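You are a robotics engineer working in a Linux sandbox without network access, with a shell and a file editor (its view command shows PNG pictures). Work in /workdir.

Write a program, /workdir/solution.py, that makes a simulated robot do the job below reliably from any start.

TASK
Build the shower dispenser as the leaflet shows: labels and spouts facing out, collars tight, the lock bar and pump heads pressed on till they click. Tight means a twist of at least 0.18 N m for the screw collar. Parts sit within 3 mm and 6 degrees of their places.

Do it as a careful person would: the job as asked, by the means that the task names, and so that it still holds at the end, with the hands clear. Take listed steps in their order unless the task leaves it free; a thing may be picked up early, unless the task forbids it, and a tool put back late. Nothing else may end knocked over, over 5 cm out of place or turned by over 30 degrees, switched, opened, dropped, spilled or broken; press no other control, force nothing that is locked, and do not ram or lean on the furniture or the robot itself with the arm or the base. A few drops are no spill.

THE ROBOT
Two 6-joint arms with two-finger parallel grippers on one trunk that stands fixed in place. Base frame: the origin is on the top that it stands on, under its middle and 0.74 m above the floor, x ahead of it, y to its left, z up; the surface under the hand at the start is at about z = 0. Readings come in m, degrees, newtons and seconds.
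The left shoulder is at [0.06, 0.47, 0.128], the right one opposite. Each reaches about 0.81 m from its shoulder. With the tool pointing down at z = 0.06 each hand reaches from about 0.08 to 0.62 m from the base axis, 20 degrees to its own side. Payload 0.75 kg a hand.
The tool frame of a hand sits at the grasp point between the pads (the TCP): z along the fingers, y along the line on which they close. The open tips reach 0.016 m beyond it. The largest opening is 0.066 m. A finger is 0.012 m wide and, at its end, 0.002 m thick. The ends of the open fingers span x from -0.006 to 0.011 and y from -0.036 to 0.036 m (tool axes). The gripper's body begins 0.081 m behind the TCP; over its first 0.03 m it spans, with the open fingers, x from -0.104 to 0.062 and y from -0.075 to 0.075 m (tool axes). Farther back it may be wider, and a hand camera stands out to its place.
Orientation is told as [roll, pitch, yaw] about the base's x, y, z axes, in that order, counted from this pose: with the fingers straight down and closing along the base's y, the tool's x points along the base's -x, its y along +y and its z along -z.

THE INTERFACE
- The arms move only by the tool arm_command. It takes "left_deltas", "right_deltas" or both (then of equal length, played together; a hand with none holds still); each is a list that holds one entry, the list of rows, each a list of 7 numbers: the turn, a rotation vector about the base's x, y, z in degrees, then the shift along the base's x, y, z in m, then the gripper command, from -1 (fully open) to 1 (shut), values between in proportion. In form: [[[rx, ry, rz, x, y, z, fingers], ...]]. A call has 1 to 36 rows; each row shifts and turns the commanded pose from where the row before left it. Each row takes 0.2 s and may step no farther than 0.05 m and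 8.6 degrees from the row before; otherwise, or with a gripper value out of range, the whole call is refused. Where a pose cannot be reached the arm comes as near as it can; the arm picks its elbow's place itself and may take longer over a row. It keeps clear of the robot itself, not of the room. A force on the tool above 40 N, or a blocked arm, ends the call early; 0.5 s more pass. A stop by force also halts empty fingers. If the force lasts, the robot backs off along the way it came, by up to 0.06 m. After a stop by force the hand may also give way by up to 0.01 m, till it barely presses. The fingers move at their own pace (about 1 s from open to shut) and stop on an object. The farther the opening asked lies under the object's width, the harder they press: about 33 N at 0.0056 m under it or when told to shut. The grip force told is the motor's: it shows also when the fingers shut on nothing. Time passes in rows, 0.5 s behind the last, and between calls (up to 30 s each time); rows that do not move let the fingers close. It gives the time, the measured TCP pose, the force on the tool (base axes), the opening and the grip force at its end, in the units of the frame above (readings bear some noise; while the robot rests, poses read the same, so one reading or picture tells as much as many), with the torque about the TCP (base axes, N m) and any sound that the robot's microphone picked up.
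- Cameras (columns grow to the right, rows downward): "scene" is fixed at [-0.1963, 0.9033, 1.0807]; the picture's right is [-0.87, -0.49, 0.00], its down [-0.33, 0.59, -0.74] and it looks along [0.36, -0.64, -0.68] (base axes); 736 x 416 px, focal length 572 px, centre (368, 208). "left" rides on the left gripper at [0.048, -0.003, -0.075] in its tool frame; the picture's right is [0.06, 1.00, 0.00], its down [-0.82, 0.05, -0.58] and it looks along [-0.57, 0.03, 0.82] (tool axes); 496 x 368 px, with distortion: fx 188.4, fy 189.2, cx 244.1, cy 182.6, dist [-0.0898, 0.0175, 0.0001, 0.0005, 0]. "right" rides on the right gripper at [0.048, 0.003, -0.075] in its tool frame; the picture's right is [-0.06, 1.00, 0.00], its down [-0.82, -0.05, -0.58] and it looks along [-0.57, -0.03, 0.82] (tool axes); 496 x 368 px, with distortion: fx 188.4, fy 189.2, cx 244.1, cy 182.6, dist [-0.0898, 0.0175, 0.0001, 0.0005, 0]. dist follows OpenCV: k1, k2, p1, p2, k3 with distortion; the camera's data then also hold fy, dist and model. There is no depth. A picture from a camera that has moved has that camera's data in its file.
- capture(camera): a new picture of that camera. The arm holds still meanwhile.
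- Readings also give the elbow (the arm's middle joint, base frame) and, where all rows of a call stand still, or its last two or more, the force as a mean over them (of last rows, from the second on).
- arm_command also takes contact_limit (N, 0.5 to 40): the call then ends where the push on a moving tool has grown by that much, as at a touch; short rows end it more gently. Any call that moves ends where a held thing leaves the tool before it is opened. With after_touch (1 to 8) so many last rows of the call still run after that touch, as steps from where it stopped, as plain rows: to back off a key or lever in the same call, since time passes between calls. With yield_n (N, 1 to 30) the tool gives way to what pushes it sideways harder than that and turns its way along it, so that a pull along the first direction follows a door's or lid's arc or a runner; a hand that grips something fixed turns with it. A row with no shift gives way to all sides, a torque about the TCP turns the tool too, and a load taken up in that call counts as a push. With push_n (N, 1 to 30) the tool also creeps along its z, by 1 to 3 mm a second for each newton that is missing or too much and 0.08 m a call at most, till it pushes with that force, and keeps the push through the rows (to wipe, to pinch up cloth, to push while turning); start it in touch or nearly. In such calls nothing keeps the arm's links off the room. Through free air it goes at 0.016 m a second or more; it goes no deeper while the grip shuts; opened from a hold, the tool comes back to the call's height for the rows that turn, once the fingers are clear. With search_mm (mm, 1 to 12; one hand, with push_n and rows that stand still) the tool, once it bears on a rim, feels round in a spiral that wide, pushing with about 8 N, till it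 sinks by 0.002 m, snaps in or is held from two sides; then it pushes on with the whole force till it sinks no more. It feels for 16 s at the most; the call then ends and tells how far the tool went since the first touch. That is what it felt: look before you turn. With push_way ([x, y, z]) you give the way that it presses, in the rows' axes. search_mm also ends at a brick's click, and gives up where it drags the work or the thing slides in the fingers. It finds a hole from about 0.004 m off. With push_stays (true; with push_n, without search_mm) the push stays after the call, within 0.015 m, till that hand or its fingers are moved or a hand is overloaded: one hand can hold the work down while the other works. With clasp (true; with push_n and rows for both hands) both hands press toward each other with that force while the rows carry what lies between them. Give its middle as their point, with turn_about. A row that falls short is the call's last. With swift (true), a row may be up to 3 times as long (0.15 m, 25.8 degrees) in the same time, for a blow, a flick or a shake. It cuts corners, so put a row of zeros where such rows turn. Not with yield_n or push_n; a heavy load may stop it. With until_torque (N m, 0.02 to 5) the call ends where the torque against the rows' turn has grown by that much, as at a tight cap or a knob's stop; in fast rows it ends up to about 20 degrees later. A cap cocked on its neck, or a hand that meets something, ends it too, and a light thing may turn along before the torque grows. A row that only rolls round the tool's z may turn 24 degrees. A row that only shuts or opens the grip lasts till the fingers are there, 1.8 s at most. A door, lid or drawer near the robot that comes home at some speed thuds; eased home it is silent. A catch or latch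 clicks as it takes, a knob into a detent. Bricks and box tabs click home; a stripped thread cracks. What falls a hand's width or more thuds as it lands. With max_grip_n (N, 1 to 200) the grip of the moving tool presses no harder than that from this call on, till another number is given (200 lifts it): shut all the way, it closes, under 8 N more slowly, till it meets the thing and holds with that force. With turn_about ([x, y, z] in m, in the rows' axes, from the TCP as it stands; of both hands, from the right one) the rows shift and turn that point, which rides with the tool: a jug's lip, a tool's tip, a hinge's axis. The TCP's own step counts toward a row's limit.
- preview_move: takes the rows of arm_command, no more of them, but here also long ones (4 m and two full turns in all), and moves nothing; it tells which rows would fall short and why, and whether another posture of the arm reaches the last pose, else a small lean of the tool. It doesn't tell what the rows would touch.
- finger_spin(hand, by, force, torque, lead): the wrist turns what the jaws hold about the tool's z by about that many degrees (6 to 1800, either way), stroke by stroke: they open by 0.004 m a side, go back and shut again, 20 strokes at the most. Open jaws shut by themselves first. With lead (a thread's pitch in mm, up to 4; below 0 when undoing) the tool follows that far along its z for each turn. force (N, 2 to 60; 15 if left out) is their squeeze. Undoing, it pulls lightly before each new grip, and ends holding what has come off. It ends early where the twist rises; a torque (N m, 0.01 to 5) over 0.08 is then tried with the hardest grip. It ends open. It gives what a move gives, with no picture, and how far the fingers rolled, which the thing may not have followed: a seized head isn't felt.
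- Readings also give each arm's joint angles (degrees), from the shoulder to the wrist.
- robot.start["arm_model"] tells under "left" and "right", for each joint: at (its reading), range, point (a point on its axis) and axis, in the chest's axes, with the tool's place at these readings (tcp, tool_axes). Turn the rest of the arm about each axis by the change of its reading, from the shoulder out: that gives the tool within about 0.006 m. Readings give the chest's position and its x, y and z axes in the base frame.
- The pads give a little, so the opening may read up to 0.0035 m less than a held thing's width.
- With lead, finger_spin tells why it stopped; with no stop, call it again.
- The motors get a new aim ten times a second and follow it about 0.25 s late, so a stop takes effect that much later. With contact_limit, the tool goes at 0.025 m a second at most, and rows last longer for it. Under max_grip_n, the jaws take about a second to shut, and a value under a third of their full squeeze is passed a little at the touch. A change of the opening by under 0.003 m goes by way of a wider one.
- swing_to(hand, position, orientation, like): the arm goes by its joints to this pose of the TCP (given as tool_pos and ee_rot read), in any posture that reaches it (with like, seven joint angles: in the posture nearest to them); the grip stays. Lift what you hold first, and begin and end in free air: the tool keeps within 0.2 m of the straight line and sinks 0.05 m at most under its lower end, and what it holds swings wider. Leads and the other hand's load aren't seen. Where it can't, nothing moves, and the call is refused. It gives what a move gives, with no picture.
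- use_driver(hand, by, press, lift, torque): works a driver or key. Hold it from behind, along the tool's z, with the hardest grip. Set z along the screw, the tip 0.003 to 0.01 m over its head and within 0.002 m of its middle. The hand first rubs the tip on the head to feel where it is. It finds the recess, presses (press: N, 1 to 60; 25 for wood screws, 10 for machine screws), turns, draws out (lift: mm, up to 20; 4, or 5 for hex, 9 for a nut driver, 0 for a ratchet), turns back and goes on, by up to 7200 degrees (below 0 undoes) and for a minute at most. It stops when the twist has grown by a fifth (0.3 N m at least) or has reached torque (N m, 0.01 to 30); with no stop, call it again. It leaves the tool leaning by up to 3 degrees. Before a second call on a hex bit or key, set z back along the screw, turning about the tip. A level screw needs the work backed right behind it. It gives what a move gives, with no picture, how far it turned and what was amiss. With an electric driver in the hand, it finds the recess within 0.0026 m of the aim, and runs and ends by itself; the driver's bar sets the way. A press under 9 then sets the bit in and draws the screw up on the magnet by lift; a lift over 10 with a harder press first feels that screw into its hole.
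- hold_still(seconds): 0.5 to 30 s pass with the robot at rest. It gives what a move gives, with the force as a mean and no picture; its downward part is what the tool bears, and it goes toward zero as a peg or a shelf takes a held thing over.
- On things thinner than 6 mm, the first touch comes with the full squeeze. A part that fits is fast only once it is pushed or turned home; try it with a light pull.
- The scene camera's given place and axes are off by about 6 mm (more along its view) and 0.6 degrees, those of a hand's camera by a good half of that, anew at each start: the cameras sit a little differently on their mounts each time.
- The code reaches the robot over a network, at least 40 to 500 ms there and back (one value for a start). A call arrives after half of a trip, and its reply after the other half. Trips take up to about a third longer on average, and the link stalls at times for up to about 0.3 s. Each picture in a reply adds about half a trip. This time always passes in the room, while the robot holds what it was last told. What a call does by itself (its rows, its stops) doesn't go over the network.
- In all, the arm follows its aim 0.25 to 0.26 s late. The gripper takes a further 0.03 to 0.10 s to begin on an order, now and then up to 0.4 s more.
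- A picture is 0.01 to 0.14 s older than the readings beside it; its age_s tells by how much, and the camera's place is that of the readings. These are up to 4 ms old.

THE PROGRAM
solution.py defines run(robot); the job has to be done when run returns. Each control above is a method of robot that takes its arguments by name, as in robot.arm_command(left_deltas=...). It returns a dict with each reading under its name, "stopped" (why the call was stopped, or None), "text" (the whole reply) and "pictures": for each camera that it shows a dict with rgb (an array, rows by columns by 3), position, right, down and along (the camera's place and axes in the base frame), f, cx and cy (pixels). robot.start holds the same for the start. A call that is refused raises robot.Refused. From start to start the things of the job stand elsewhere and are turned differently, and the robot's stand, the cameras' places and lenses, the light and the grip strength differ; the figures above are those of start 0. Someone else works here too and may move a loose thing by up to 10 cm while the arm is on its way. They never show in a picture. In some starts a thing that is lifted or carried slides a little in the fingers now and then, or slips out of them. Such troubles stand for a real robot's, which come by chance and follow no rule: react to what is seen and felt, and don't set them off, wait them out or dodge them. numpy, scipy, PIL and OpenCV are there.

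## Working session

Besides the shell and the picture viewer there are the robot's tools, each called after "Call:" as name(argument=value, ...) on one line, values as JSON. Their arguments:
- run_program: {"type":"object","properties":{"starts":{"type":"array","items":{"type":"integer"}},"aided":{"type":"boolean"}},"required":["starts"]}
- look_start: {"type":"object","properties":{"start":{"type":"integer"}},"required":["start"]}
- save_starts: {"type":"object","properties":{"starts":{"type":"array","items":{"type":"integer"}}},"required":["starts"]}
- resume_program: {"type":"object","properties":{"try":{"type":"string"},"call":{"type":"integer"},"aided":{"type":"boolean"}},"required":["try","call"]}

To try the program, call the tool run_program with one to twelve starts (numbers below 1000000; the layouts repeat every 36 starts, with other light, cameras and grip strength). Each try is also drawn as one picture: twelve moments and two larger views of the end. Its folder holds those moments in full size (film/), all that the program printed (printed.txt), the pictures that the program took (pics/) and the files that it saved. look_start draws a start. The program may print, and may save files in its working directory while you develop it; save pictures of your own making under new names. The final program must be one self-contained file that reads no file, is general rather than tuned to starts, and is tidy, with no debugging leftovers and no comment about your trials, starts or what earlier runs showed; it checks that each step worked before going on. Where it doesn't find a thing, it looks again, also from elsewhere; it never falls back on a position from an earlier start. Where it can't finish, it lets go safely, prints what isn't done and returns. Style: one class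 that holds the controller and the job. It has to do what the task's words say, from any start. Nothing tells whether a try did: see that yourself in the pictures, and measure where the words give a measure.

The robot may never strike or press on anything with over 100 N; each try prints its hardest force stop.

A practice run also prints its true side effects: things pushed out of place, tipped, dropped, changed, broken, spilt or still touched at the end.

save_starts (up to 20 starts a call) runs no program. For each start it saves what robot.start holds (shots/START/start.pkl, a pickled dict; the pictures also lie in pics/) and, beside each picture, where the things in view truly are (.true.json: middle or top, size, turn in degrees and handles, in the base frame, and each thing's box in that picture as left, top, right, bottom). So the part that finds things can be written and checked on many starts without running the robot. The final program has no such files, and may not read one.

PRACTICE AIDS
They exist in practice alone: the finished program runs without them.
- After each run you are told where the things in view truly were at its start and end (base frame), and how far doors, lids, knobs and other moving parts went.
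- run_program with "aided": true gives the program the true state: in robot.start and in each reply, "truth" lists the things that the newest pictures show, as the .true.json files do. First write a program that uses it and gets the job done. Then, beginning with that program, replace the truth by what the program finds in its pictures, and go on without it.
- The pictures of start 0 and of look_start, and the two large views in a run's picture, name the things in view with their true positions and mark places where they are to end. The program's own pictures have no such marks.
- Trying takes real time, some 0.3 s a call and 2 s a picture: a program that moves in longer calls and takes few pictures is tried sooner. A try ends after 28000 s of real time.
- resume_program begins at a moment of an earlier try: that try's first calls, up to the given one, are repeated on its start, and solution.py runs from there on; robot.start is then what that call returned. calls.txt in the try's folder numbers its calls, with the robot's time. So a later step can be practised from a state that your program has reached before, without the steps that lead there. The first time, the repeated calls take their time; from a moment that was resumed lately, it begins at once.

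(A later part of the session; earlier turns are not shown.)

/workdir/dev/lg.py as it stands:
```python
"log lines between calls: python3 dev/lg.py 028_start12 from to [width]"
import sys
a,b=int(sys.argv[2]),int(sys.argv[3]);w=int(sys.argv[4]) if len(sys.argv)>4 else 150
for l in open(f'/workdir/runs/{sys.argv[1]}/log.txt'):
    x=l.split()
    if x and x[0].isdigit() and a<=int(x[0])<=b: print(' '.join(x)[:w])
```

```bash
cd /workdir; cat src/f_plan.py; cat dev/dbg.py
```

```text
# ---------------------------------------------------------------- planning
# The arm and what it holds are modelled as balls: centre and radius.

OPEN = 0.066
PINCH = np.array([0.003, 0, 0.008])
HOVER = 0.04
BODY_BALLS = np.array([(0, y, -0.096, 0.022) for y in (-0.06, -0.03, 0, 0.03, 0.06)] + [
    (0.05, 0, -0.087, 0.019), (0.028, 0, -0.1, 0.018), (-0.045, 0, -0.136, 0.032),
    (-0.084, -0.009, -0.122, 0.036), (-0.084, 0.009, -0.122, 0.036), (0, 0, -0.125, 0.042), (0, 0, -0.16, 0.046), (0, 0, -0.2, 0.05)])


def fixture(*solids):
    return Record(kind="fixture", pose=np.eye(4), shape=shape([], list(solids)))


# The robot keeps its hands off its arms' feet by a margin of its own.
FEET = [fixture(cylinder(0.116, 0, 0.076, x, y), cylinder(0.065, 0, 0.17, x, y), block(0.08, 0.045, 0, 0.06, x - 0.08, y))
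        for x, y, _ in SHOULDER.values()]
FIXTURES = [fixture(block(2, 2, -1, 0)), fixture(block(0.1, 2, 0, 1, x=0.82)), *(fixture(block(2, 0.1, 0, 1, y=y)) for y in (-0.89, 0.89)),
            fixture(cylinder(0.05, 0, 0.06), cylinder(0.035, 0, 1)), *FEET]


def pinches(point, width, yaws=range(0, 360, 10), risk=0.0):
    """Grasps at a point of a part, from these sides and at each lean. risk: their cost at a seat, for each lean."""
    tools = tool_at(point, np.array(yaws)[None] * DEG, LEANS[:, None]) @ frame(-PINCH)
    grasps = np.recarray(tools.shape[:2], [("tool", float, (4, 4)), ("width", float), ("opening", float), ("risk", float)])
    grasps.tool, grasps.width, grasps.opening, grasps.risk = tools, width, min(width + 0.018, OPEN), np.reshape(risk, (-1, 1))
    return grasps


def part(grasps, rise, balls, gates, play, spins=False, clicks=False):
    """How a part is handled: by these sets of grasps, and lifted by rise out of its seat.

    gates: the narrow places on its way down into the seat, each with the heights at which it begins
    and ends, the points of the part that must pass it, and how near they must come.
    play: held up higher than this over its seat, it hangs on a rim. spins: it fits its seat from any
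    of its sides. clicks: it is pressed on.
    """
    return Record(grasps=np.concatenate([one.ravel() for one in grasps]).view(np.recarray), sides=grasps[0].shape[1] if spins else 1,
                  rise=rise, balls=np.array(balls, float), gates=gates, play=play, clicks=clicks)


LEANS = np.array([0, 10, 20, 30, 40, 50, 60, -10, -20, -30]) * DEG
SEEN_END_ON = LEANS < 0
FOOT, PIN_HOLES, SPOUT = np.zeros(3), lattice([0], [-POST_Y, POST_Y], [0]), lattice([-0.036, -0.02, 0], [-0.01, 0.01], [0.024])
BOTTLE_PART = part([pinches(0.1345 * UP, 0.0256, range(0, 360, 15), 6 * SEEN_END_ON + 0.4 * (LEANS == 0))], 0.052,
                   [(0, 0, z, 0.032) for z in (0.026, 0.05, 0.075, 0.1)], [(0.045, 0.028, FOOT, 0.0009), (0.007, 0, FOOT, 0.004)], 0.006)
PARTS = {**dict.fromkeys(COLOURS, BOTTLE_PART),
         "pump": part([pinches(0.0145 * UP, 0.0138, range(0, 360, 15), 5 * SEEN_END_ON)], 0.137,
                      [(0, 0, -0.003, 0.014)] + [(0, 0, z, 0.008) for z in np.linspace(-0.12, -0.02, 8)],
                      [(0.133, 0.098, TUBE_END * UP, 0.0015), (0.04, 0, FOOT, 0.001)], 0.006, spins=True),
         "collar": part([pinches(0.0115 * UP, 0.0344)], 0.054, [(x, y, 0.009, 0.012) for x, y, _ in circle(0, 0.008, 4)],
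                        [(0.051, 0.026, FOOT, 0.0012), (0.02, 0, FOOT, 0.0005)], 0.003, spins=True),
         "bar": part([pinches(height * UP, 0.054, (90, 270), risk) for height, risk in ((-0.002, 0), (0.001, 1.5), (0.0085, 12))]
                     + [pinches((0, y, 0.0085), 0.054, (90, 270), np.inf) for y in (-0.025, 0.025)], 0.068,
                     [(x, y, 0.003, 0.011) for x, y, _ in lattice([-0.018, 0.018], np.linspace(-0.123, 0.123, 13), [0])],
                     [(0.028, 0, PIN_HOLES, 0.0008)], 0.007, spins=True, clicks=True),
         "head": part([pinches(0.013 * UP, 0.0252, np.add.outer([0, 180], [-24, -12, 0, 12, 24]).ravel()),
                       pinches(0.013 * UP, 0.0252, (-38, 38, 142, 218), 1.0),
                       pinches((-0.0123, 0, 0.014), 0.0497, (80, 90, 100, 260, 270, 280), np.inf)], HOVER,
                      [(0, 0, 0.011, 0.014), (-0.02, 0, 0.018, 0.006), (-0.032, 0, 0.018, 0.006)],
                      [(0.018, 0, FOOT, 0.0005)], 0.009, clicks=True)}
HOPS = np.array([(1.3, 0), (-1.3, 0), (0.5, 1.2), (0.5, -1.2), (-0.7, -1.1), (-0.7, 1.1), (0, 0), (2.6, 0), (-2.6, 0),
                 (1.9, 1.6), (1.9, -1.6), (-1.9, -1.6), (-1.9, 1.6), (0, 2.4), (0, -2.4)]) / 1000 @ np.eye(2, 3)

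# Ever wider searches for a path: the number of corners, the room kept, the longest straight way,
# the share by which the arm may draw in, and how far the tool may lean out.
ROADMAPS = [(150, 0.022, np.inf, 0.35, 0), (400, 0.02, 0.15, 0.65, 0), (500, 0.014, 0.13, 0.65, 25 * DEG), (700, 0.008, 0.11, 0.65, 25 * DEG)]


def hand_balls(opening):
    z = np.array([15.5, 12.5, 9, 4, -2, -10, -20, -32, -46, -62, -76]) / 1000
    inner, outer = np.interp(z, [-0.045, -0.005], [0.005, 0]), np.interp(z, [-0.042, 0.017], [0.024, 0.0018])
    radius = (outer - inner) / 2
    back = np.interp(z, [-0.076, -0.052, 0.0154], [-0.018, -0.0237, -0.002]) + 0.7 * radius
    front = np.interp(z, [-0.076, -0.042, 0.0174], [0.021, 0.024, 0.009]) - 0.7 * radius
    return np.vstack([np.c_[x, side * (opening / 2 + inner + radius), z, radius]
                      for x in (back, front) for side in (-1, 1)] + [BODY_BALLS])


def clearance(arm, joints, balls, things, far=0.03):
    """For each set of joint angles, the least gap (up to far) between the arm and some things, or its hand and itself."""
    elbow, wrist, tool = arm_chain(arm.hand, joints + arm.offsets)
    links = [elbow + (end - elbow) * share for end, shares in ((wrist, (0, 0.2, 0.4, 0.6, 0.8)), (SHOULDER[arm.hand], (0.2, 0.4)))
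             for share in shares]
    centres = carry(tool, balls[:, :3])
    upper, offsets = (elbow - SHOULDER[arm.hand])[:, None], centres - SHOULDER[arm.hand]
    offsets -= upper * np.clip((offsets * upper).sum(2, keepdims=True) / UPPER_ARM ** 2, 0, 1)
    own_gap = (np.linalg.norm(offsets, axis=2) - balls[:, 3]).min(1) - 0.04
    points = carry(arm.foot, np.concatenate([centres, np.stack(links, 1)], 1).reshape(-1, 3))
    radii = np.tile(np.r_[balls[:, 3], [0.045] * len(links)], len(joints))
    gaps = np.full(len(points), far)
    for thing in things:
        corners = carry(thing.pose, np.vstack(thing.shape.hulls))
        low, high, near = corners.min(0) - far, corners.max(0) + far, np.flatnonzero(points[:, 2] - radii < corners[:, 2].max() + far)
        near = near[((points[near] + radii[near, None] > low) & (points[near] - radii[near, None] < high)).all(1)]
        if len(near):
            gaps[near] = np.minimum(gaps[near], distance_to(gather([thing]), points[near]) - radii[near])
    return np.minimum(gaps.reshape(len(joints), len(balls) + len(links)).min(1), own_gap)


def column_costs(arm, tools, opening, rise, things):
    """How awkward it is to come straight down from rise to each tool pose; infinite where it can't be."""
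    heights = np.r_[0, 0.012, np.linspace(0.026, rise, int(rise / 0.025) + 1)]
    joints = motor_joints(arm, frame(tools[:, None, :3, 3] + heights[:, None] * UP, tools[:, None, :3, :3]))
    margin = joint_margin(joints).min(1)
    usable = (margin > 3 * DEG) & (np.ptp(joints, axis=1).max(1) < 70 * DEG)
    costs = np.full(len(tools), np.inf)
    if usable.any():
        gaps = clearance(arm, joints[usable].reshape(-1, 6), hand_balls(opening), things).reshape(usable.sum(), -1)
        room = gaps[:, 1:].min(1)
        costs[usable] = np.where((gaps[:, 0] > -0.0012) & (room > 0.0015), 3 * ramp(room, 0.007, 0.0015), np.inf)
        costs[usable] += 4 * ramp(clearance(arm, joints[usable, 0], hand_balls(opening), FEET), 0.014, 0)
    lean = np.arccos(np.clip(-tools[:, 2, 2], -1, 1))
    return costs + (lean / (30 * DEG)) ** 2 + ramp(margin, 15 * DEG, 3 * DEG) + 0.2 * (joints[:, 0, 5] / np.pi) ** 2


def pair_grasps(handling, taking, leaving):
    """The cheapest cost of taking a part and leaving it, and the grasp at each end."""
    taking, leaving = taking.reshape(-1, handling.sides), leaving.reshape(-1, handling.sides)
    total = taking.min(1) + leaving.min(1)
    best, grasps = total.argmin(), handling.grasps.reshape(taking.shape)
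    return total[best], grasps[best, taking[best].argmin()], grasps[best, leaving[best].argmin()]


def plan_path(arm, goal, balls, things, high, random):
    """The corners of a free path through joint space, or None. high: it keeps above the bottles where it can."""
    ends = np.array([arm.joints, goal])
    poses = true_tool(arm, ends)
    end_room = clearance(arm, ends, balls, things)

    def free(joints, room):
        away = np.linalg.norm(true_tool(arm, joints)[:, None, :3, 3] - poses[:, :3, 3], axis=2)
        away += 0.03 * np.abs(joints[:, None] - ends).max(2)
        return clearance(arm, joints, balls, things) >= np.minimum((end_room - 0.003 + 5.5 * room * away).min(1), room)

    for count, room, longest, inward, lean in ROADMAPS:
        share = np.clip(random.uniform(-0.6, 1.6, (4 * count, 1)), 0, 1)
        middle = true_tool(arm, ends[0] + share * (ends[1] - ends[0]))
        shifts = random.normal(0, 0.06, (4 * count, 3)) * (1, 1, 0) + random.uniform(0, 0.3, (4 * count, 1)) * UP
        shifts += inward * random.uniform(0, 1, (4 * count, 1)) ** 1.5 * (SHOULDER[arm.hand] - middle[:, :3, 3]) * (1, 1, 0)
        lifts = [raised(pose, height) for pose in poses for height in (0.02, 0.05, 0.09, 0.13, 0.17, 0.21)]
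        nodes = motor_joints(arm, np.concatenate([lifts, shifted(middle, shifts)]))
        nodes[len(lifts)::6] = random.normal(ends[random.integers(2, size=len(nodes))], 9 * DEG)[len(lifts)::6]
        nodes[len(lifts)::2, 4] -= random.uniform(0, lean, len(nodes))[len(lifts)::2]
        nodes = nodes[joint_margin(nodes) > 3 * DEG]
        nodes = np.vstack([ends, nodes[free(nodes, room)][:count]])
        tools = true_tool(arm, nodes)
        low = high * ramp((carry(tools, balls[:, :3])[..., 2] - balls[:, 3]).min(1), 0.17, 0.12)
        offsets = tools[:, None, :3, 3] - tools[:, :3, 3]
        costs = (np.linalg.norm(offsets, axis=2) + 0.05 * np.linalg.norm(nodes[:, None] - nodes, axis=2) + 0.04
                 + 3 * np.maximum(low[:, None], low) * np.linalg.norm(offsets[..., :2], axis=2))
        costs[np.linalg.norm(offsets, axis=2) > longest], passed = 0, set()
        for _ in range(300):
            before, route = dijkstra(costs, indices=1, return_predecessors=True)[1], [0]
            while before[route[-1]] >= 0:
                route.append(before[route[-1]])
            if len(route) == 1:
                break
            for a, b in zip(route, route[1:]):
                if (a, b) not in passed and not free(spaced(arm.hand, nodes[[a, b]], 0.008, 3 * DEG), room).all():
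                    costs[a, b] = costs[b, a] = 0
                    break
                passed.add((a, b))
            else:
                return nodes[route]
    return None


def choose_look(arm, lens, points, normals, things, balls, distance, random):
    """Joint angles from which the camera shows most of some points well, and how well (0 to 1).

    lens is any picture of that camera; normals, where not zero, tell which way each point faces.
    """
    count = 3000
    aim = points[random.integers(len(points), size=count)]
    yaw, lean = random.uniform(-np.pi, np.pi, count), random.uniform(-15, 45, count) * DEG
    tools = tool_at(np.zeros((count, 3)), yaw, lean)
    cameras = tools @ arm.mount
    sight = unit(np.c_[random.uniform(-0.3, 0.3, count), random.uniform(-0.6, -0.1, count), np.ones(count)])
    eyes = aim - (cameras[:, :3, :3] @ sight[..., None])[..., 0] * distance * random.uniform(0.8, 1.7, (count, 1))
    tools[:, :3, 3] = eyes - cameras[:, :3, 3]
    joints = motor_joints(arm, tools)
    usable = np.flatnonzero((joint_margin(joints) > 6 * DEG) & (tools[:, 2, 3] > 0.2))[:250]
    if len(usable):
        usable = usable[clearance(arm, joints[usable], balls, things) > 0.025]
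    blockers, best = gather(things), (None, 0)
    for k in usable:
        pixels = project(lens, carry(lens.pose @ inverse(tools[k] @ arm.mount), points))
        rays = eyes[k] - points
        span = np.linalg.norm(rays, axis=1)
        worth = (1 - read_map(lens.mask, pixels)) * np.minimum(distance / span, 1)
        worth *= np.where(normals.any(1), ramp((rays * normals).sum(1) / span, 0.15, 0.55), 1)
        penalty = 1 - 0.03 * np.abs(joints[k] - arm.joints).max()
        if worth.mean() * penalty > best[1]:
            best = max(best, (joints[k], (worth * ~hidden_by(blockers, eyes[k], points)).mean() * penalty), key=lambda pair: pair[1])
    return best
import resource,sys,pickle,time,os,traceback
np.set_printoptions(suppress=True,linewidth=200,precision=1)
class Proxy:
    def __init__(s,robot): s.robot=robot;s.start=robot.start;s.Refused=robot.Refused;s.n=0;s.truth=robot.start.get('truth') or [];s.out=lambda *a:None
    def __getattr__(s,name):
        def call(**k):
            try: r=getattr(s.robot,name)(**k)
            except s.Refused as e: s.out('  # REFUSED',name,str(e)[:200]);raise
            s.n+=1;s.last=r
            if name=='capture' and r.get('truth'): s.truth=r['truth']
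            if name!='capture':
                odd={a:(b.split('; the commanded')[0] if isinstance(b,str) else b) for a,b in r.items() if b and not a.startswith(('stopped in','left','right','chest','clock','text','truth','pictures','stops so far'))}
                if odd: s.out('  #',name,odd)
            return r
        return call
def fmt(x):
    if isinstance(x,(float,np.floating)): return '%.1f'%(x*1e3) if abs(x)<.2 else '%.1f'%x
    if isinstance(x,tuple): return '('+' '.join(map(fmt,x))+')'
    return str(x)
def gs(g): return 'l%.0f y%.0f z%.1f'%(np.arcsin(-g.tool[2,0])/DEG,yaw_of(g.tool)/DEG+180,carry(g.tool,PINCH)[2]*1e3)
TN={'orange':'orange','white':'white','green':'green','pump':'dip tube','collar':'collar','head':'head','bar':'lock bar'}
class Dev(DispenserBuilder):
    depth=0;nf=0
    def __init__(s,robot):
        s.file=open('log.txt','w');p=Proxy(robot);p.out=s.log;s.last_view=None;super().__init__(p)
    def log(s,tag,*a):
        s.file.write(f'{s.robot.n} {tag} '+' '.join(map(fmt,a))+'\n');s.file.flush()
    def truth(s,t,pose=None):
        p=(t.pose if pose is None else pose)[:3,3];c=[x for x in s.robot.truth if TN.get(t.kind,'?') in x['name']]
        if not c: return ''
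        x=min(c,key=lambda x:np.linalg.norm(np.array(x['centre'])[:2]-p[:2]));return 'T %s y%.0f t%.0f z%s'%(x['centre'],x['yaw'],x['tilt'],x['foot_top_z'][0])
    def logfit(s,tag,t,before,f):
        d=step_between(before,f.pose);s.log(tag,t.kind,'m%.2f/%d'%(f.match,f.seen),d[:3]/DEG,d[3:]*1e3,s.truth(t,f.pose),f.pose[2,3]+1e-9 if f.pose[2,3]<.2 else '')
    def sight(s,t,view,*a):
        s.depth+=1;f=super().sight(t,view,*a);s.depth-=1
        if not s.depth: s.logfit('sight/'+sys._getframe(1).f_code.co_name,t,t.pose,f);s.last_view.fits.append(Record(kind=t.kind,pose=f.pose));s.keep()
        return f
    def sight_held(s,arm,view):
        before=view.tool@arm.hold;f=super().sight_held(arm,view);s.logfit('held',arm.held,before,f);view.fits.append(Record(kind=arm.held.kind,pose=f.pose));s.keep();return f
    def aim(s,arm,aims,**k):
        q,l=arm.joints.copy(),arm.lead.copy();r=super().aim(arm,aims,**k)
        with open('aims.pkl','ab') as f: pickle.dump((s.robot.n,arm.hand,sys._getframe(1).f_code.co_name,sys._getframe(2).f_code.co_name,q,l,aims[-1],arm.joints.copy(),arm.force.copy()),f)
        return r
    def picture(s,arm):
        v=s.last_view=super().picture(arm);v.fits=[];v.n=s.robot.n;v.table=arm.table;v.hold=getattr(arm,'hold',None);v.truth=s.robot.truth
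        v.things=[Record(kind=t.kind,pose=t.pose.copy(),held=t is arm.held,seat=getattr(t.seat,'kind',None)) for t in s.things]
        if s.things: s.keep()
        return v
    def keep(s):
        v=s.last_view;d=Record(**{k:x for k,x in vars(v).items() if k not in('colours','image','mask')});d.png=cv2.imencode('.png',v.image.astype(np.uint8))[1];pickle.dump(d,open('v%04d.view'%v.n,'wb'))
    def lower(s,arm,pose,point=PINCH,*a):
        m=s.miss(arm,pose,point);r=super().lower(arm,pose,point,*a);s.log('lower',m,s.miss(arm,pose,point),arm.force);return r
    def press(s,arm,F):
        p=s.tool(arm);super().press(arm,F);s.log('press',F,step_between(p,s.tool(arm))[3:]*1e3,arm.force)
    def roll(s,arm,angle,*a,**k):
        p,q=s.tool(arm),arm.joints[5];r=super().roll(arm,angle,*a,**k);s.log('roll',round(angle/DEG),round((arm.joints[5]-q)/DEG),step_between(p,s.tool(arm))[3:]*1e3,arm.force,'tq %.2f'%s.reading[arm.hand+'_torque'][2],'lead %.1f'%(arm.lead[5]/DEG));return r
    def feel_in(s,arm,target,points,play):
        n=s.robot.n;m=s.miss(arm,target,points);r=super().feel_in(arm,target,points,play);s.log('feel',arm.held.kind,r,s.robot.n-n,m,(np.reshape(carry(s.tool(arm),points)-carry(target,points),(-1,3)).mean(0)@turn(2,yaw_of(s.tool(arm))))*1e3);return r
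    def shut_fingers(s,arm,*a):
        super().shut_fingers(arm,*a);s.log('shut',arm.opening,str(s.reading[arm.hand+'_grip_force']))
    def plan_move(s,t,goal,seat):
        m=super().plan_move(t,goal,seat);s.log('MOVE',t.kind,m.arm.hand,'%.1f'%m.cost,gs(m.take),gs(m.leave),'' if m.goal is goal else 'RELAY %s'%(m.goal[:3,3]*1e3),'t',round(s.reading['clock']));return m
    def add(s,t,seat=None):
        super().add(t,seat);s.log('add',t.kind,t.pose[:3,3]*1e3,round(yaw_of(t.pose)/DEG),round(lean_of(t.pose)/DEG),'m%.2f/%d'%(getattr(t,'match',1),getattr(t,'seen',0)),s.truth(t))
    def look_at(s,*a,**k):
        s.log('look_at',sys._getframe(1).f_code.co_name);return super().look_at(*a,**k)
    def insist(s,step,*a):
        def traced():
            try: step()
            except Setback as e:
                s.log('SETBACK',e,s.reading['clock']);s.nf+='not found' in str(e)
                if s.nf>=2 or s.reading['clock']>2400: s.save('end');raise RuntimeError('dev abort')
                raise
        return super().insist(traced,*a)
    def survey(s):
        super().survey();s.save('survey')
    def save(s,name):
        d={k:v for k,v in vars(s).items() if k not in('robot','file','reading','last_view')}
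        keep=[(v,v.image,v.colours) for v in s.views+[a.lens for a in s.arms.values()]]
        for v,im,_ in keep: v.image=im.astype(np.uint8);v.colours=None
        pickle.dump((s.robot.n,d),open(name+'.state','wb'))
        for v,im,c in keep: v.image=im;v.colours=c
        s.log('saved',name,'t',round(s.reading['clock']),'cpu',round(time.process_time()),'MB',resource.getrusage(0).ru_maxrss//1024)
def run(robot):
    B=Dev(robot);B.build();B.save('end');B.robot.capture(camera='scene')
    for t in B.robot.truth: B.log('END',t['name'],t['centre'],str(t['yaw']),str(t['tilt']),t['foot_top_z'])
```

```bash
cd /workdir/dev; python3 lg.py 030_start21 660 790 170
```

```text
661 sight/reach_for bar m0.90/72 [-0. -0.1 -0. ] [-0.2 -0.1 0.2] T [0.377, 0.272, 0.003] y97 t0 z0.0 -0.0
664 lower (3.1 10.5) (0.1 -0.9) [ 1.1 -1.1 6.2]
665 shut 54.0 26.8
667 held bar m0.86/67 [0.6 0.2 0.2] [-0.4 -0. 1.4] T [0.378, 0.27, 0.031] y97 t0 z0.028 29.5
669 held bar m0.81/67 [-0. 0. -0.1] [0. 0. 0.] T [0.194, 0.371, 0.059] y89 t0 z0.056 57.3
674 lower (2.4 15.1) (0.4 2.8) [-5.9 4.7 24.6]
678 sight/confirm bar m0.88/72 [-0.3 -0. -0.7] [ 0.6 0.5 -0. ] T [0.191, 0.37, 0.017] y89 t0 z0.014 13.4
678 MOVE bar left 3.3 l-30 y270 z-2.0 l-30 y90 z-2.0 t 1256
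680 sight/reach_for bar m0.96/98 [ 0.2 -0. 0.1] [ 0.1 -0.1 0.9] T [0.191, 0.37, 0.017] y89 t0 z0.014 14.4
682 sight/reach_for bar m0.80/92 [-0.2 -0.2 0. ] [ 0.1 0.1 -0.1] T [0.191, 0.37, 0.017] y89 t0 z0.014 14.3
686 lower (1.0 11.0) (0.2 -1.0) [-0.3 -0.9 1.7]
687 shut 53.4 26.7
689 held bar m0.75/63 [-8.1 0. -0.3] [-0.1 -0.9 0.7] T [0.192, 0.37, 0.047] y89 t7 z0.027 44.3
694 held bar m0.75/62 [-0.1 0.1 0.2] [-0. 0.2 -0.2] T [0.251, 0.089, 0.208] y-90 t1 z0.204
694 sight/approach cradle m0.76/47 [ 0. -0.1 0. ] [0.1 0.7 0.1] 0.1
696 held bar m0.74/62 [0.3 0.2 0.1] [-0.1 -0. 0.2] T [0.251, 0.05, 0.203] y-90 t0 z0.199
708 lower (0.6 27.8) (1.0 1.8) [ 0.3 1.2 10.5]
708 feel bar True 0 (1.0 0.8) [ 0.2 -0.2 0.8]
709 press 10 [-0.1 -0.1 -0. ] [ 0.4 -0.2 10.2]
710 press 15 [ 0.2 -0.2 0.1] [-0.2 4.2 14.2]
711 press 19 [ 0.2 -0.6 0. ] [-2.1 6.4 18.6]
715 held bar m0.74/62 [0.6 0.2 0.3] [ 0. 1.1 -0.1] T [0.249, 0.092, 0.205] y-90 t1 z0.2
715 sight/approach cradle m0.62/42 [ 0. -0. 0.] [-0.1 -0.2 -0.5] -0.5
717 held bar m0.75/63 [0.1 0.1 0.1] [-0. 0.1 -0.1] T [0.25, 0.049, 0.203] y-90 t0 z0.199 199.4
723 lower (0.7 27.7) (0.9 10.7) [-1.7 7.5 9.2]
730 lower (0.8 13.0) (1.6 11.3) [-3.6 8.8 9.4]
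740 lower (1.1 14.9) (1.0 2.2) [0. 0.4 5.6]
740 feel bar True 17 (0.9 9.7) [-1.6 0. 1.2]
741 press 10 [ 0.2 -0.5 0. ] [0.1 1.2 9.1]
742 press 15 [ 0.2 -0.4 0.2] [-0.6 3.1 16.6]
743 press 19 [-0.3 -0.3 0.1] [-1. 4.6 19.2]
747 held bar m0.77/64 [0.4 0.2 0.4] [-0.1 0.8 -0.1] T [0.251, 0.09, 0.205] y-90 t1 z0.2
747 sight/approach cradle m0.72/43 [ 0. -0.1 0. ] [-0.1 0.7 -0.3] -0.3
749 held bar m0.71/71 [0.6 0.4 0.3] [-0.1 -0.1 0.3] T [0.25, 0.049, 0.203] y-90 t0 z0.199
758 lower (0.4 27.7) (0.9 2.5) [-0.5 1.3 8.2]
758 feel bar True 0 (0.9 1.5) [-0.2 0.1 1.5]
759 press 10 [-0.1 -0.3 -0. ] [ 0.5 1.7 11.2]
760 press 15 [ 0.3 -0.2 -0.3] [-0.5 4.4 15.3]
761 press 19 [ 0.2 -0.5 0. ] [-0.6 6.9 18.2]
763 SETBACK the bar does not go into its place 1412.5
768 held bar m0.81/67 [ 1. 0.4 -0.7] [-0.1 1.2 -4.7] T [0.192, 0.37, 0.055] y89 t2 z0.049 52.5
774 lower (1.5 14.6) (0.8 2.6) [-1.6 -4.4 22.3]
778 sight/confirm bar m0.90/97 [-0.1 -0.3 0.3] [0.6 0.1 1. ] T [0.191, 0.37, 0.017] y90 t0 z0.014 14.5
778 MOVE bar left 3.5 l-30 y270 z-2.0 l-30 y90 z-2.0 t 1448
780 sight/reach_for bar m0.94/98 [ 0.1 0.2 -0. ] [-0.1 0.3 0.1] T [0.191, 0.37, 0.017] y90 t0 z0.014 14.6
782 sight/reach_for bar m0.80/90 [-0.2 0. 0. ] [ 0.1 -0.3 -0.7] T [0.191, 0.37, 0.017] y90 t0 z0.014 13.9
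786 lower (0.9 10.9) (0.4 -1.6) [ 0.4 -0.6 1.8]
787 shut 53.2 27.2
789 held bar m0.58/64 [-10.1 0. -0.3] [ 0. -1.3 -0.4] T [0.192, 0.37, 0.048] y90 t13 z0.016 43.6
```

```bash
cd /workdir; cat src/a_geo.py; cat dev/z.py; cat dev/u.py
```

```text
"""Builds the shower dispenser: bottles, dip-tube pumps, collars, lock bar and pump heads.

Lengths are in metres and angles in radians. Poses are 4x4 matrices in the base frame.
"""
from functools import partial
from types import SimpleNamespace as Record

import cv2
import numpy as np
from scipy.sparse.csgraph import dijkstra
from scipy.spatial.distance import cdist
from scipy.spatial.transform import Rotation

DEG = np.pi / 180
UP = np.array([0.0, 0.0, 1.0])
SIDE = {"left": 1, "right": -1}


# ---------------------------------------------------------------- geometry

def unit(v):
    v = np.asarray(v, float)
    return v / np.maximum(np.linalg.norm(v, axis=-1, keepdims=True), 1e-12)


def turn(axis, angle):
    """Rotation matrices about the x, y or z axis (0, 1, 2)."""
    angle = np.asarray(angle, float)
    i, j = (axis + 1) % 3, (axis + 2) % 3
    out = np.zeros(angle.shape + (3, 3))
    out[..., axis, axis] = 1
    out[..., i, i] = out[..., j, j] = np.cos(angle)
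    out[..., j, i] = np.sin(angle)
    out[..., i, j] = -np.sin(angle)
    return out


def rotation(vector):
    return cv2.Rodrigues(np.asarray(vector, float))[0]


def rotvec(matrix):
    return Rotation.from_matrix(matrix).as_rotvec()


def frame(position=(0, 0, 0), axes=np.eye(3)):
    position, axes = np.asarray(position, float), np.asarray(axes, float)
    out = np.zeros(np.broadcast_shapes(position.shape[:-1], axes.shape[:-2]) + (4, 4))
    out[..., :3, :3], out[..., :3, 3], out[..., 3, 3] = axes, position, 1
    return out


def upright(position, yaw=0.0):
    return frame(position, turn(2, yaw))


def inverse(pose):
    axes = np.swapaxes(pose[..., :3, :3], -1, -2)
    return frame(-(axes @ pose[..., :3, 3:])[..., 0], axes)


def carry(pose, points):
    """Points given in the frame of a pose, in the frame that the pose is given in."""
    return np.asarray(points, float) @ np.swapaxes(pose[..., :3, :3], -1, -2) + (
        pose[:3, 3] if pose.ndim == 2 else pose[..., None, :3, 3])


def nudged(pose, step):
    """A pose turned by step[:3] about its own origin and shifted by step[3:], in base axes."""
    return frame(pose[:3, 3] + step[3:], rotation(step[:3]) @ pose[:3, :3])


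def step_between(start, end):
    return np.r_[rotvec(end[:3, :3] @ start[:3, :3].T), end[:3, 3] - start[:3, 3]]


def shifted(pose, shift):
    return frame(pose[..., :3, 3] + shift, pose[..., :3, :3])


def raised(pose, height):
    return shifted(pose, UP * height)


def yaw_of(pose):
    return np.arctan2(pose[1, 0], pose[0, 0])


def lean_of(pose):
    return np.arccos(np.clip(pose[2, 2], -1, 1))


def wrapped(angle, period=2 * np.pi):
    return (angle + period / 2) % period - period / 2


def apart(a, b):
    """Horizontal distance between two poses."""
    return float(np.linalg.norm(a[:2, 3] - b[:2, 3]))


# -------------------------------------------------------------- kinematics

SHOULDER = {hand: np.array([0.06, 0.47 * side, 0.128]) for hand, side in SIDE.items()}
UPPER_ARM, UPPER_BEND, FOREARM, HAND = 0.30594, 11.31 * DEG, 0.3, 0.2
JOINT_LOW = np.array([-165, -95, 27, -165, 14, -168]) * DEG
JOINT_HIGH = np.array([165, 66, 170, 165, 121, 168]) * DEG
MIRROR = {hand: np.array([-side, 1, 1, -side, 1, -side]) for hand, side in SIDE.items()}
TOOL_DOWN = np.diag([-1.0, 1.0, -1.0])
WRIST_TO_TOOL = turn(1, 90 * DEG)
CAMERA_MOUNT = {
    "left": frame((0.0478, -0.0029, -0.076), rotation(np.array([-28.0, -26.47, 83.63]) * DEG)),
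    "right": frame((0.048, 0.0027, -0.076), rotation(np.array([-26.83, -28.53, 90.22]) * DEG)),
}


def tool_at(position, yaw=0.0, lean=0.0):
    """Tool pose: fingers down, leant about their closing line (camera side down), then turned."""
    return frame(position, turn(2, yaw) @ turn(1, -np.asarray(lean)) @ TOOL_DOWN)


def arm_chain(hand, joints):
    """Elbow, wrist and tool pose for joint angles of shape (..., 6)."""
    heading, shoulder, elbow, twist, bend, roll = np.moveaxis(np.asarray(joints, float), -1, 0)
    base = turn(2, heading)
    elbow_at = SHOULDER[hand] + UPPER_ARM * (base @ turn(1, shoulder + UPPER_BEND))[..., 2]
    forearm = base @ turn(1, shoulder + elbow - 90 * DEG)
    wrist_at = elbow_at + FOREARM * forearm[..., 0]
    axes = forearm @ turn(0, twist) @ turn(1, bend) @ turn(0, roll) @ WRIST_TO_TOOL
    return elbow_at, wrist_at, frame(wrist_at + HAND * axes[..., 2], axes)


def tool_pose(hand, joints):
    return arm_chain(hand, joints)[2]


def joints_for(hand, pose):
    """Joint angles for tool poses; poses beyond reach give a stretched, out-of-range elbow."""
    reach = pose[..., :3, 3] - HAND * pose[..., :3, 2] - SHOULDER[hand]
    heading = np.arctan2(reach[..., 1], reach[..., 0])
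    span = np.linalg.norm(reach, axis=-1)
    at_shoulder = np.arccos(np.clip((UPPER_ARM ** 2 + span ** 2 - FOREARM ** 2) / (2 * UPPER_ARM * span), -1, 1))
    at_elbow = np.arccos(np.clip((UPPER_ARM ** 2 + FOREARM ** 2 - span ** 2) / (2 * UPPER_ARM * FOREARM), -1, 1))
    shoulder = np.arccos(reach[..., 2] / span) - at_shoulder - UPPER_BEND
    elbow = np.pi - at_elbow + UPPER_BEND
    forearm = turn(2, heading) @ turn(1, shoulder + elbow - 90 * DEG)
    wrist = np.swapaxes(forearm, -1, -2) @ pose[..., :3, :3] @ WRIST_TO_TOOL.T
    twist = np.arctan2(wrist[..., 1, 0], -wrist[..., 2, 0])
    bend = np.arccos(np.clip(wrist[..., 0, 0], -1, 1))
    roll = np.arctan2(wrist[..., 0, 1], wrist[..., 0, 2])
    return np.stack([heading, shoulder, elbow, twist, bend, roll], -1)


def joint_margin(joints):
    return np.minimum(joints - JOINT_LOW, JOINT_HIGH - joints).min(-1)


def joint_slack(hand, joints):
    """By how much the joints' aim must lead them before they move down, and before they move up."""
    elbow, wrist, tool = arm_chain(hand, joints)
    load = 0.6 * wrist + 0.4 * tool[..., :3, 3]
    high = np.broadcast_to([0.17, -0.05, -0.05, 0.17, 0.27, 0.15], np.shape(joints))
    low = -np.array(high)
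    low[..., 1] = -3.7 * np.linalg.norm((load - SHOULDER[hand])[..., :2], axis=-1)
    low[..., 2] = -0.25 - 2.7 * np.linalg.norm((load - elbow)[..., :2], axis=-1)
    return low * DEG, high * DEG


def spaced(hand, corners, shift, angle):
    """Joint angles along straight lines between corners, in steps that move the tool no more than this."""
    dense = np.vstack([np.linspace(a, b, 24, endpoint=False) for a, b in zip(corners, corners[1:])] + [corners[-1]])
    poses = tool_pose(hand, dense)
    turns = np.linalg.norm(rotvec(poses[1:, :3, :3] @ np.swapaxes(poses[:-1, :3, :3], 1, 2)), axis=1)
    shifts = np.linalg.norm(np.diff(poses[:, :3, 3], axis=0), axis=1)
    length = np.r_[0, np.cumsum(np.maximum(shifts / shift, turns / angle) + 1e-9)]
    marks = np.linspace(0, length[-1], int(np.ceil(length[-1])) + 1)
    return np.stack([np.interp(marks, length, column) for column in dense.T], -1)
"python3 dev/z.py r s RUN n n ... : zoomed crops round the first fit"
from sh import *
r,s=int(sys.argv[1]),float(sys.argv[2]);ims=[];lab=[];k=0;bare=False
for a in sys.argv[3:]:
    if '_' in a: run=a;continue
    if a in 'ABC': k='ABC'.index(a);continue
    if a=='bare': bare=not bare;continue
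    v=loadview(run,a);t=v.fits[min(k,len(v.fits)-1)];z={'pump':.025,'head':.01,'collar':.01,'bar':0}.get(t.kind,.12)
    u=np.clip(project(v,carry(t.pose,np.array([0,0,z]))),r,(496-r,368-r)).astype(int)
    ims.append(draw(v,[] if bare else v.fits,s,(u[0]-r,u[1]-r,u[0]+r,u[1]+r),.7,others=v.fits+[x for x in v.things if not x.held and all(apart(x.pose,f.pose)>.01 or x.kind!=f.kind for f in v.fits)]));lab.append(a)
mont(ims,min(4,len(ims)),'/workdir/v/a.png',lab)
from sh import *
def at(run,n):
    B=state(f'/workdir/runs/{run}/survey.state');v=loadview(run,n);arm=B.arms[v.hand]
    B.things=v.things;arm.joints=v.joints;arm.opening=v.opening;arm.hold=v.hold
    arm.held=next((t for t in v.things if t.held),None)
    for t in B.things: t.seat=next((o for o in B.things if o.kind==t.seat and apart(o.pose,t.pose)<.13),None) if t.seat else None
    B.cradle=B.every('cradle')[0]
    return B,arm,v
```

```bash
cd /workdir/dev; python3 lg.py 030_start21 790 1400 170 | grep -v "sight/\|shut" | cut -c1-150 | awk 'NR<=75'
```

```text
794 held bar m0.71/61 [ 2.4 -0.1 0.1] [-0. 0.1 1.9] T [0.251, 0.088, 0.211] y-90 t2 z0.202
796 held bar m0.81/58 [0.1 0.2 0. ] [ 0.1 -0. -0. ] T [0.251, 0.048, 0.204] y-90 t0 z0.201
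802 lower (0.5 27.7) (1.8 14.1) [-0.5 0.5 8.1]
811 lower (1.5 18.8) (2.0 13.2) [-0.5 4.4 10.4]
820 lower (0.4 18.0) (0.8 12.1) [-0.6 6.6 10.2]
826 lower (1.1 13.9) (0.9 13.1) [-0.4 1.8 7. ]
834 lower (1.7 16.8) (1.0 13.2) [-1.3 4.9 7.3]
842 lower (2.1 16.8) (0.7 12.5) [-2.6 10.5 10. ]
850 lower (0.4 16.2) (0.4 12.2) [-1.4 6. 10.9]
857 lower (0.7 15.9) (1.0 13.0) [-1.2 2.1 7.4]
864 lower (1.1 16.6) (1.1 13.3) [0.5 3.8 9.8]
872 lower (2.1 16.7) (2.0 14.2) [ 1.2 -2.4 7.4]
878 lower (2.5 14.2) (0.8 12.9) [-1.6 3. 6.8]
886 lower (1.7 15.9) (1.3 12.9) [-0.3 5. 8.5]
894 lower (1.8 16.6) (2.2 14.3) [ 1.3 -1.1 10. ]
902 lower (0.7 18.5) (1.7 13.9) [-0.5 1.5 6.2]
909 lower (0.7 17.0) (0.9 13.0) [-0.9 2.9 7. ]
918 lower (1.7 16.3) (1.2 12.9) [-0.4 2.6 10.2]
918 feel bar False 116 (1.8 13.1) [ 2.6 -1.4 11.9]
922 held bar m0.73/60 [0.2 0.2 0.4] [-0.1 0.2 0.3] T [0.25, 0.089, 0.207] y-90 t0 z0.203
924 held bar m0.74/65 [-0.5 -0.3 -0.1] [ 0.1 0.2 -0.5] T [0.25, 0.049, 0.203] y-90 t1 z0.199 199.8
932 lower (0.7 27.3) (2.4 14.1) [ 0.5 0.6 10.1]
940 lower (0.8 18.1) (0.7 12.9) [-0.3 3.9 9.5]
949 lower (1.1 16.9) (0.7 11.7) [-2.4 9.9 13.7]
956 lower (0.8 14.6) (1.0 13.1) [-1.1 4.2 7.7]
964 lower (0.8 15.8) (1.3 13.1) [0.6 2.3 9.8]
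972 lower (1.0 17.3) (0.6 11.7) [-1.4 8.1 10.3]
979 lower (1.0 15.3) (1.1 12.9) [-2.6 4.2 6.7]
986 lower (0.6 16.5) (2.4 12.5) [-1.7 7.1 6.6]
993 lower (1.5 14.1) (0.5 13.0) [-2.8 3.9 8.8]
1000 lower (1.8 16.4) (1.5 13.1) [-0.5 1.9 7.6]
1007 lower (1.2 15.0) (0.9 13.0) [-1.5 3.7 6.6]
1015 lower (0.9 16.3) (0.7 12.9) [0.5 3.6 9.3]
1022 lower (1.2 16.1) (1.6 13.8) [ 1.5 -1. 6.3]
1030 lower (0.8 18.1) (1.1 13.5) [-1.8 3.1 8. ]
1037 lower (1.5 16.0) (0.7 13.1) [-1.1 2.3 7.4]
1045 lower (1.7 16.0) (0.9 12.9) [-2.1 8.9 8.7]
1045 feel bar False 113 (2.4 13.1) [ 1.1 -0.8 11.9]
1049 held bar m0.76/65 [-0.3 -0. 0.1] [-0.1 0.1 0.1] T [0.25, 0.09, 0.206] y-90 t1 z0.202
1051 held bar m0.72/60 [0.6 0.1 0.1] [-0. 0. 0.3] T [0.25, 0.048, 0.204] y-90 t0 z0.201
1062 lower (0.9 29.5) (1.6 14.6) [-0.2 1.6 8.5]
1069 lower (0.3 18.8) (1.8 13.0) [-1.7 2.6 6.4]
1076 lower (0.3 16.5) (2.1 11.9) [ 0. 3.7 12.7]
1083 lower (0.5 15.5) (2.5 13.0) [-2.8 5.2 6. ]
1091 lower (0.4 16.5) (1.4 14.9) [-1.2 2.9 9.1]
1100 lower (1.4 19.0) (0.8 12.7) [-0.4 5.9 12. ]
1107 lower (1.1 15.0) (2.3 14.9) [ 2.3 -1. 9.6]
1115 lower (1.6 18.9) (0.5 14.8) [-0.8 2.8 7.9]
1123 lower (1.3 19.0) (1.7 14.7) [0.3 1.2 7. ]
1131 lower (0.8 19.1) (0.3 14.5) [-1.1 2.5 8. ]
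1139 lower (1.3 17.4) (1.2 13.0) [-0.4 0.7 11.2]
1146 lower (0.8 16.2) (1.4 14.7) [-1.9 3.5 6.3]
1154 lower (1.6 17.1) (0.6 13.3) [-3.4 3.1 8.4]
1162 lower (2.0 17.3) (0.9 12.9) [-0.4 2.9 9.6]
1169 lower (1.5 15.6) (1.7 14.8) [ 0.4 -0.9 7. ]
1177 lower (1.2 19.0) (1.2 15.0) [-0.5 0.6 8.9]
1186 lower (1.3 19.9) (1.7 14.9) [-0.6 1.7 9.5]
1193 lower (1.2 17.9) (1.4 14.6) [0.8 1.2 6.7]
1193 feel bar False 131 (1.6 13.6) [-0.4 0.3 13.6]
1195 SETBACK the bar does not go into its place 2059.6
1200 held bar m0.77/66 [19.4 0. -0.4] [ 0.1 0. -2.4] T [0.192, 0.368, 0.059] y89 t19 z0.012 56.3
1206 lower (1.4 15.7) (0.8 2.5) [-8. 1.1 30.7]
1210 MOVE bar left 3.8 l-30 y270 z-2.0 l-30 y90 z-2.0 t 2097
1217 lower (1.4 11.0) (0.5 -0.6) [-0.3 -0.9 3.3]
1220 held bar m0.73/66 [-10.5 -0. -0.4] [-0.1 -0.9 0.8] T [0.192, 0.37, 0.047] y90 t10 z0.021 44.6
1224 held bar m0.80/68 [-0.3 0.1 0.2] [ 0.1 0.1 -0.4] T [0.249, 0.089, 0.205] y-90 t0 z0.202
1226 held bar m0.75/63 [0.1 0.1 0.1] [-0. 0.1 -0. ] T [0.249, 0.048, 0.203] y-90 t0 z0.199 200.0
1238 lower (0.7 27.5) (1.4 3.4) [-0.8 7.1 13.5]
1238 feel bar True 0 (1.4 2.4) [-1.1 0.6 2.4]
1239 press 10 [ 0. 0. -0.] [-1.9 6.6 11.6]
1240 press 15 [ 0.2 -0.5 -0. ] [-0.2 5.8 14. ]
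1241 press 19 [-0.1 -1.3 0. ] [-2.1 8. 19.9]
1245 held bar m0.73/64 [0.6 0.3 0.4] [-0.1 1.9 -0. ] T [0.25, 0.092, 0.206] y-90 t1 z0.202
1247 held bar m0.73/70 [-0.1 -0.2 0.1] [ 0.1 0.1 -0.1] T [0.25, 0.048, 0.203] y-90 t0 z0.2 199.9
1258 lower (0.7 28.0) (0.8 11.4) [-2.3 9.3 12.1]
```

```bash
cd /workdir/runs; for d in 02[6-9]_start* 030_start*; do echo "== $d"; awk '/MOVE bar/{m=$0} /feel bar/{print m; print; f=1; next} f&&/press|# arm/{print substr($0,1,90); next} {f=0}' $d/log.txt 2>/dev/null | tail -6 | tr '\n' '|' | cut -c1-330; echo; done 2>/dev/null | head -70
```

```text
== 026_start7

== 027_start10
602 MOVE bar right 1.4 (0 1) (0 1)  t 1302|636 feel bar True 0 (1.0 0.9) [0.5 0.5 0.9]|637   # arm_command {'heard': 'snap'}|637 press 10 [-0.1 -0.  -1.1] [ 3.7  8.4 11.4]|

== 027_start12

== 027_start14
724 MOVE bar left 0.9 (2 1) (2 1)  t 1210|753 feel bar True 0 (0.1 2.8) [ 0.1 -0.1  2.8]|

== 027_start15
775 MOVE bar right 0.0 (0 0) (0 0)  t 1392|804 feel bar True 0 (0.4 0.2) [-0.1 -0.3  0.2]|

== 027_start16
732 MOVE bar left 0.3 (1 1) (1 1)  t 1124|763 feel bar True 0 (0.6 -0.4) [-0.2  0.5 -0.4]|

== 027_start17
625 MOVE bar left 0.0 (0 1) (0 1)  t 1122|655 feel bar True 0 (0.6 -0.3) [ 0.2  0.5 -0.3]|

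== 027_start18
913 press 19 [-0.  -0.1 -0.6] [-2.9 10.  18.9]|840 MOVE bar left 1.4 (7 0) (7 0)  t 1485|933 feel bar True 0 (2.1 -0.1) [-0.4  1.7 -0.1]|934 press 10 [0. 0. 0.] [0.5 3.4 9.9]|935 press 15 [-0.   0.1 -0.1] [-0.9  6.7 15.7]|936 press 19 [-0.   0.1 -0.3] [-2.7  9.7 19.5]|

== 027_start7
579 MOVE bar left 1.0 (2 1) (2 1)  t 926|615 feel bar True 0 (0.5 -0.5) [-0.  -0.2 -0.5]|

== 028_start10
587 MOVE bar left 1.4 l10 y270 z-2.0 l10 y270 z-2.0  t 1242|616 feel bar True 0 (0.2 0.1) [0.2 0.  0.1]|

== 028_start12
1274 MOVE bar left 1.1 l-0 y270 z-2.0 l-0 y270 z-2.0  t 1969|1299 feel bar True 0 (0.3 -0.7) [ 0.2 -0.1 -0.7]|

== 028_start15
688 MOVE bar right 2.7 l-0 y90 z1.0 l-0 y90 z1.0  t 1332|717 feel bar True 0 (0.2 0.1) [-0.1 -0.1  0.1]|

== 028_start18
617 MOVE bar left 1.4 l10 y270 z-2.0 l10 y270 z-2.0  t 1131|641 feel bar True 0 (0.7 -0.0) [ 0.6  0.2 -0. ]|

== 028_start19
659 MOVE bar left 1.7 l10 y270 z-2.0 l10 y270 z-2.0  t 1062|689 feel bar True 0 (2.1 -0.1) [ 1.8 -0.8 -0.1]|

== 028_start20

== 028_start23

== 028_start29
897 MOVE bar left 2.6 l-0 y270 z1.0 l-0 y270 z1.0  t 1453|926 feel bar True 0 (1.0 -0.1) [ 0.4  0.1 -0.1]|

== 029_start23

== 030_start20
668 MOVE bar left 1.4 l10 y270 z-2.0 l10 y270 z-2.0  t 1155|696 feel bar True 0 (0.9 0.2) [0.6 0.3 0.2]|

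== 030_start21
1325 feel bar True 33 (1.2 21.8) [-2.   0.3  5. ]|1326 press 10 [ 0.1 -0.1 -1.9] [-0.9  3.5  8.8]|1327 press 15 [ 0.2 -0.3  0. ] [-1.   4.7 16.1]|1328 press 19 [-0.  -0.6 -0.1] [-2.   9.  17.5]|1345 MOVE bar left 3.5 l-30 y270 z-2.0 l-30 y90 z-2.0  t 2334|1384 feel bar True 18 (1.9 21.6) [-0.4  0.1  6.2]|

== 030_start23
596 MOVE bar right 2.9 l-20 y90 z-2.0 l-20 y90 z-2.0  t 1035|629 feel bar True 0 (1.2 -0.4) [-1.  -0.4 -0.4]|

== 030_start24
873 MOVE bar left 1.5 l-0 y90 z-2.0 l-0 y270 z-2.0  t 1632|901 feel bar True 0 (0.4 0.4) [0.2 0.3 0.4]|

== 030_start25
712 MOVE bar left 2.6 l-20 y90 z-2.0 l-20 y90 z-2.0  t 1439|756 feel bar True 16 (1.0 8.8) [-1.  -0.1 -0.9]|

== 030_start26
839 MOVE bar left 1.2 l-0 y270 z-2.0 l-0 y270 z-2.0  t 1449|866 feel bar True 0 (0.7 -0.8) [ 0.7  0.1 -0.8]|

== 030_start27
607 MOVE bar left 3.3 l-30 y270 z-2.0 l-30 y90 z-2.0  t 1135|638 feel bar True 0 (1.2 -0.8) [-1.  -0.3 -0.8]|
```

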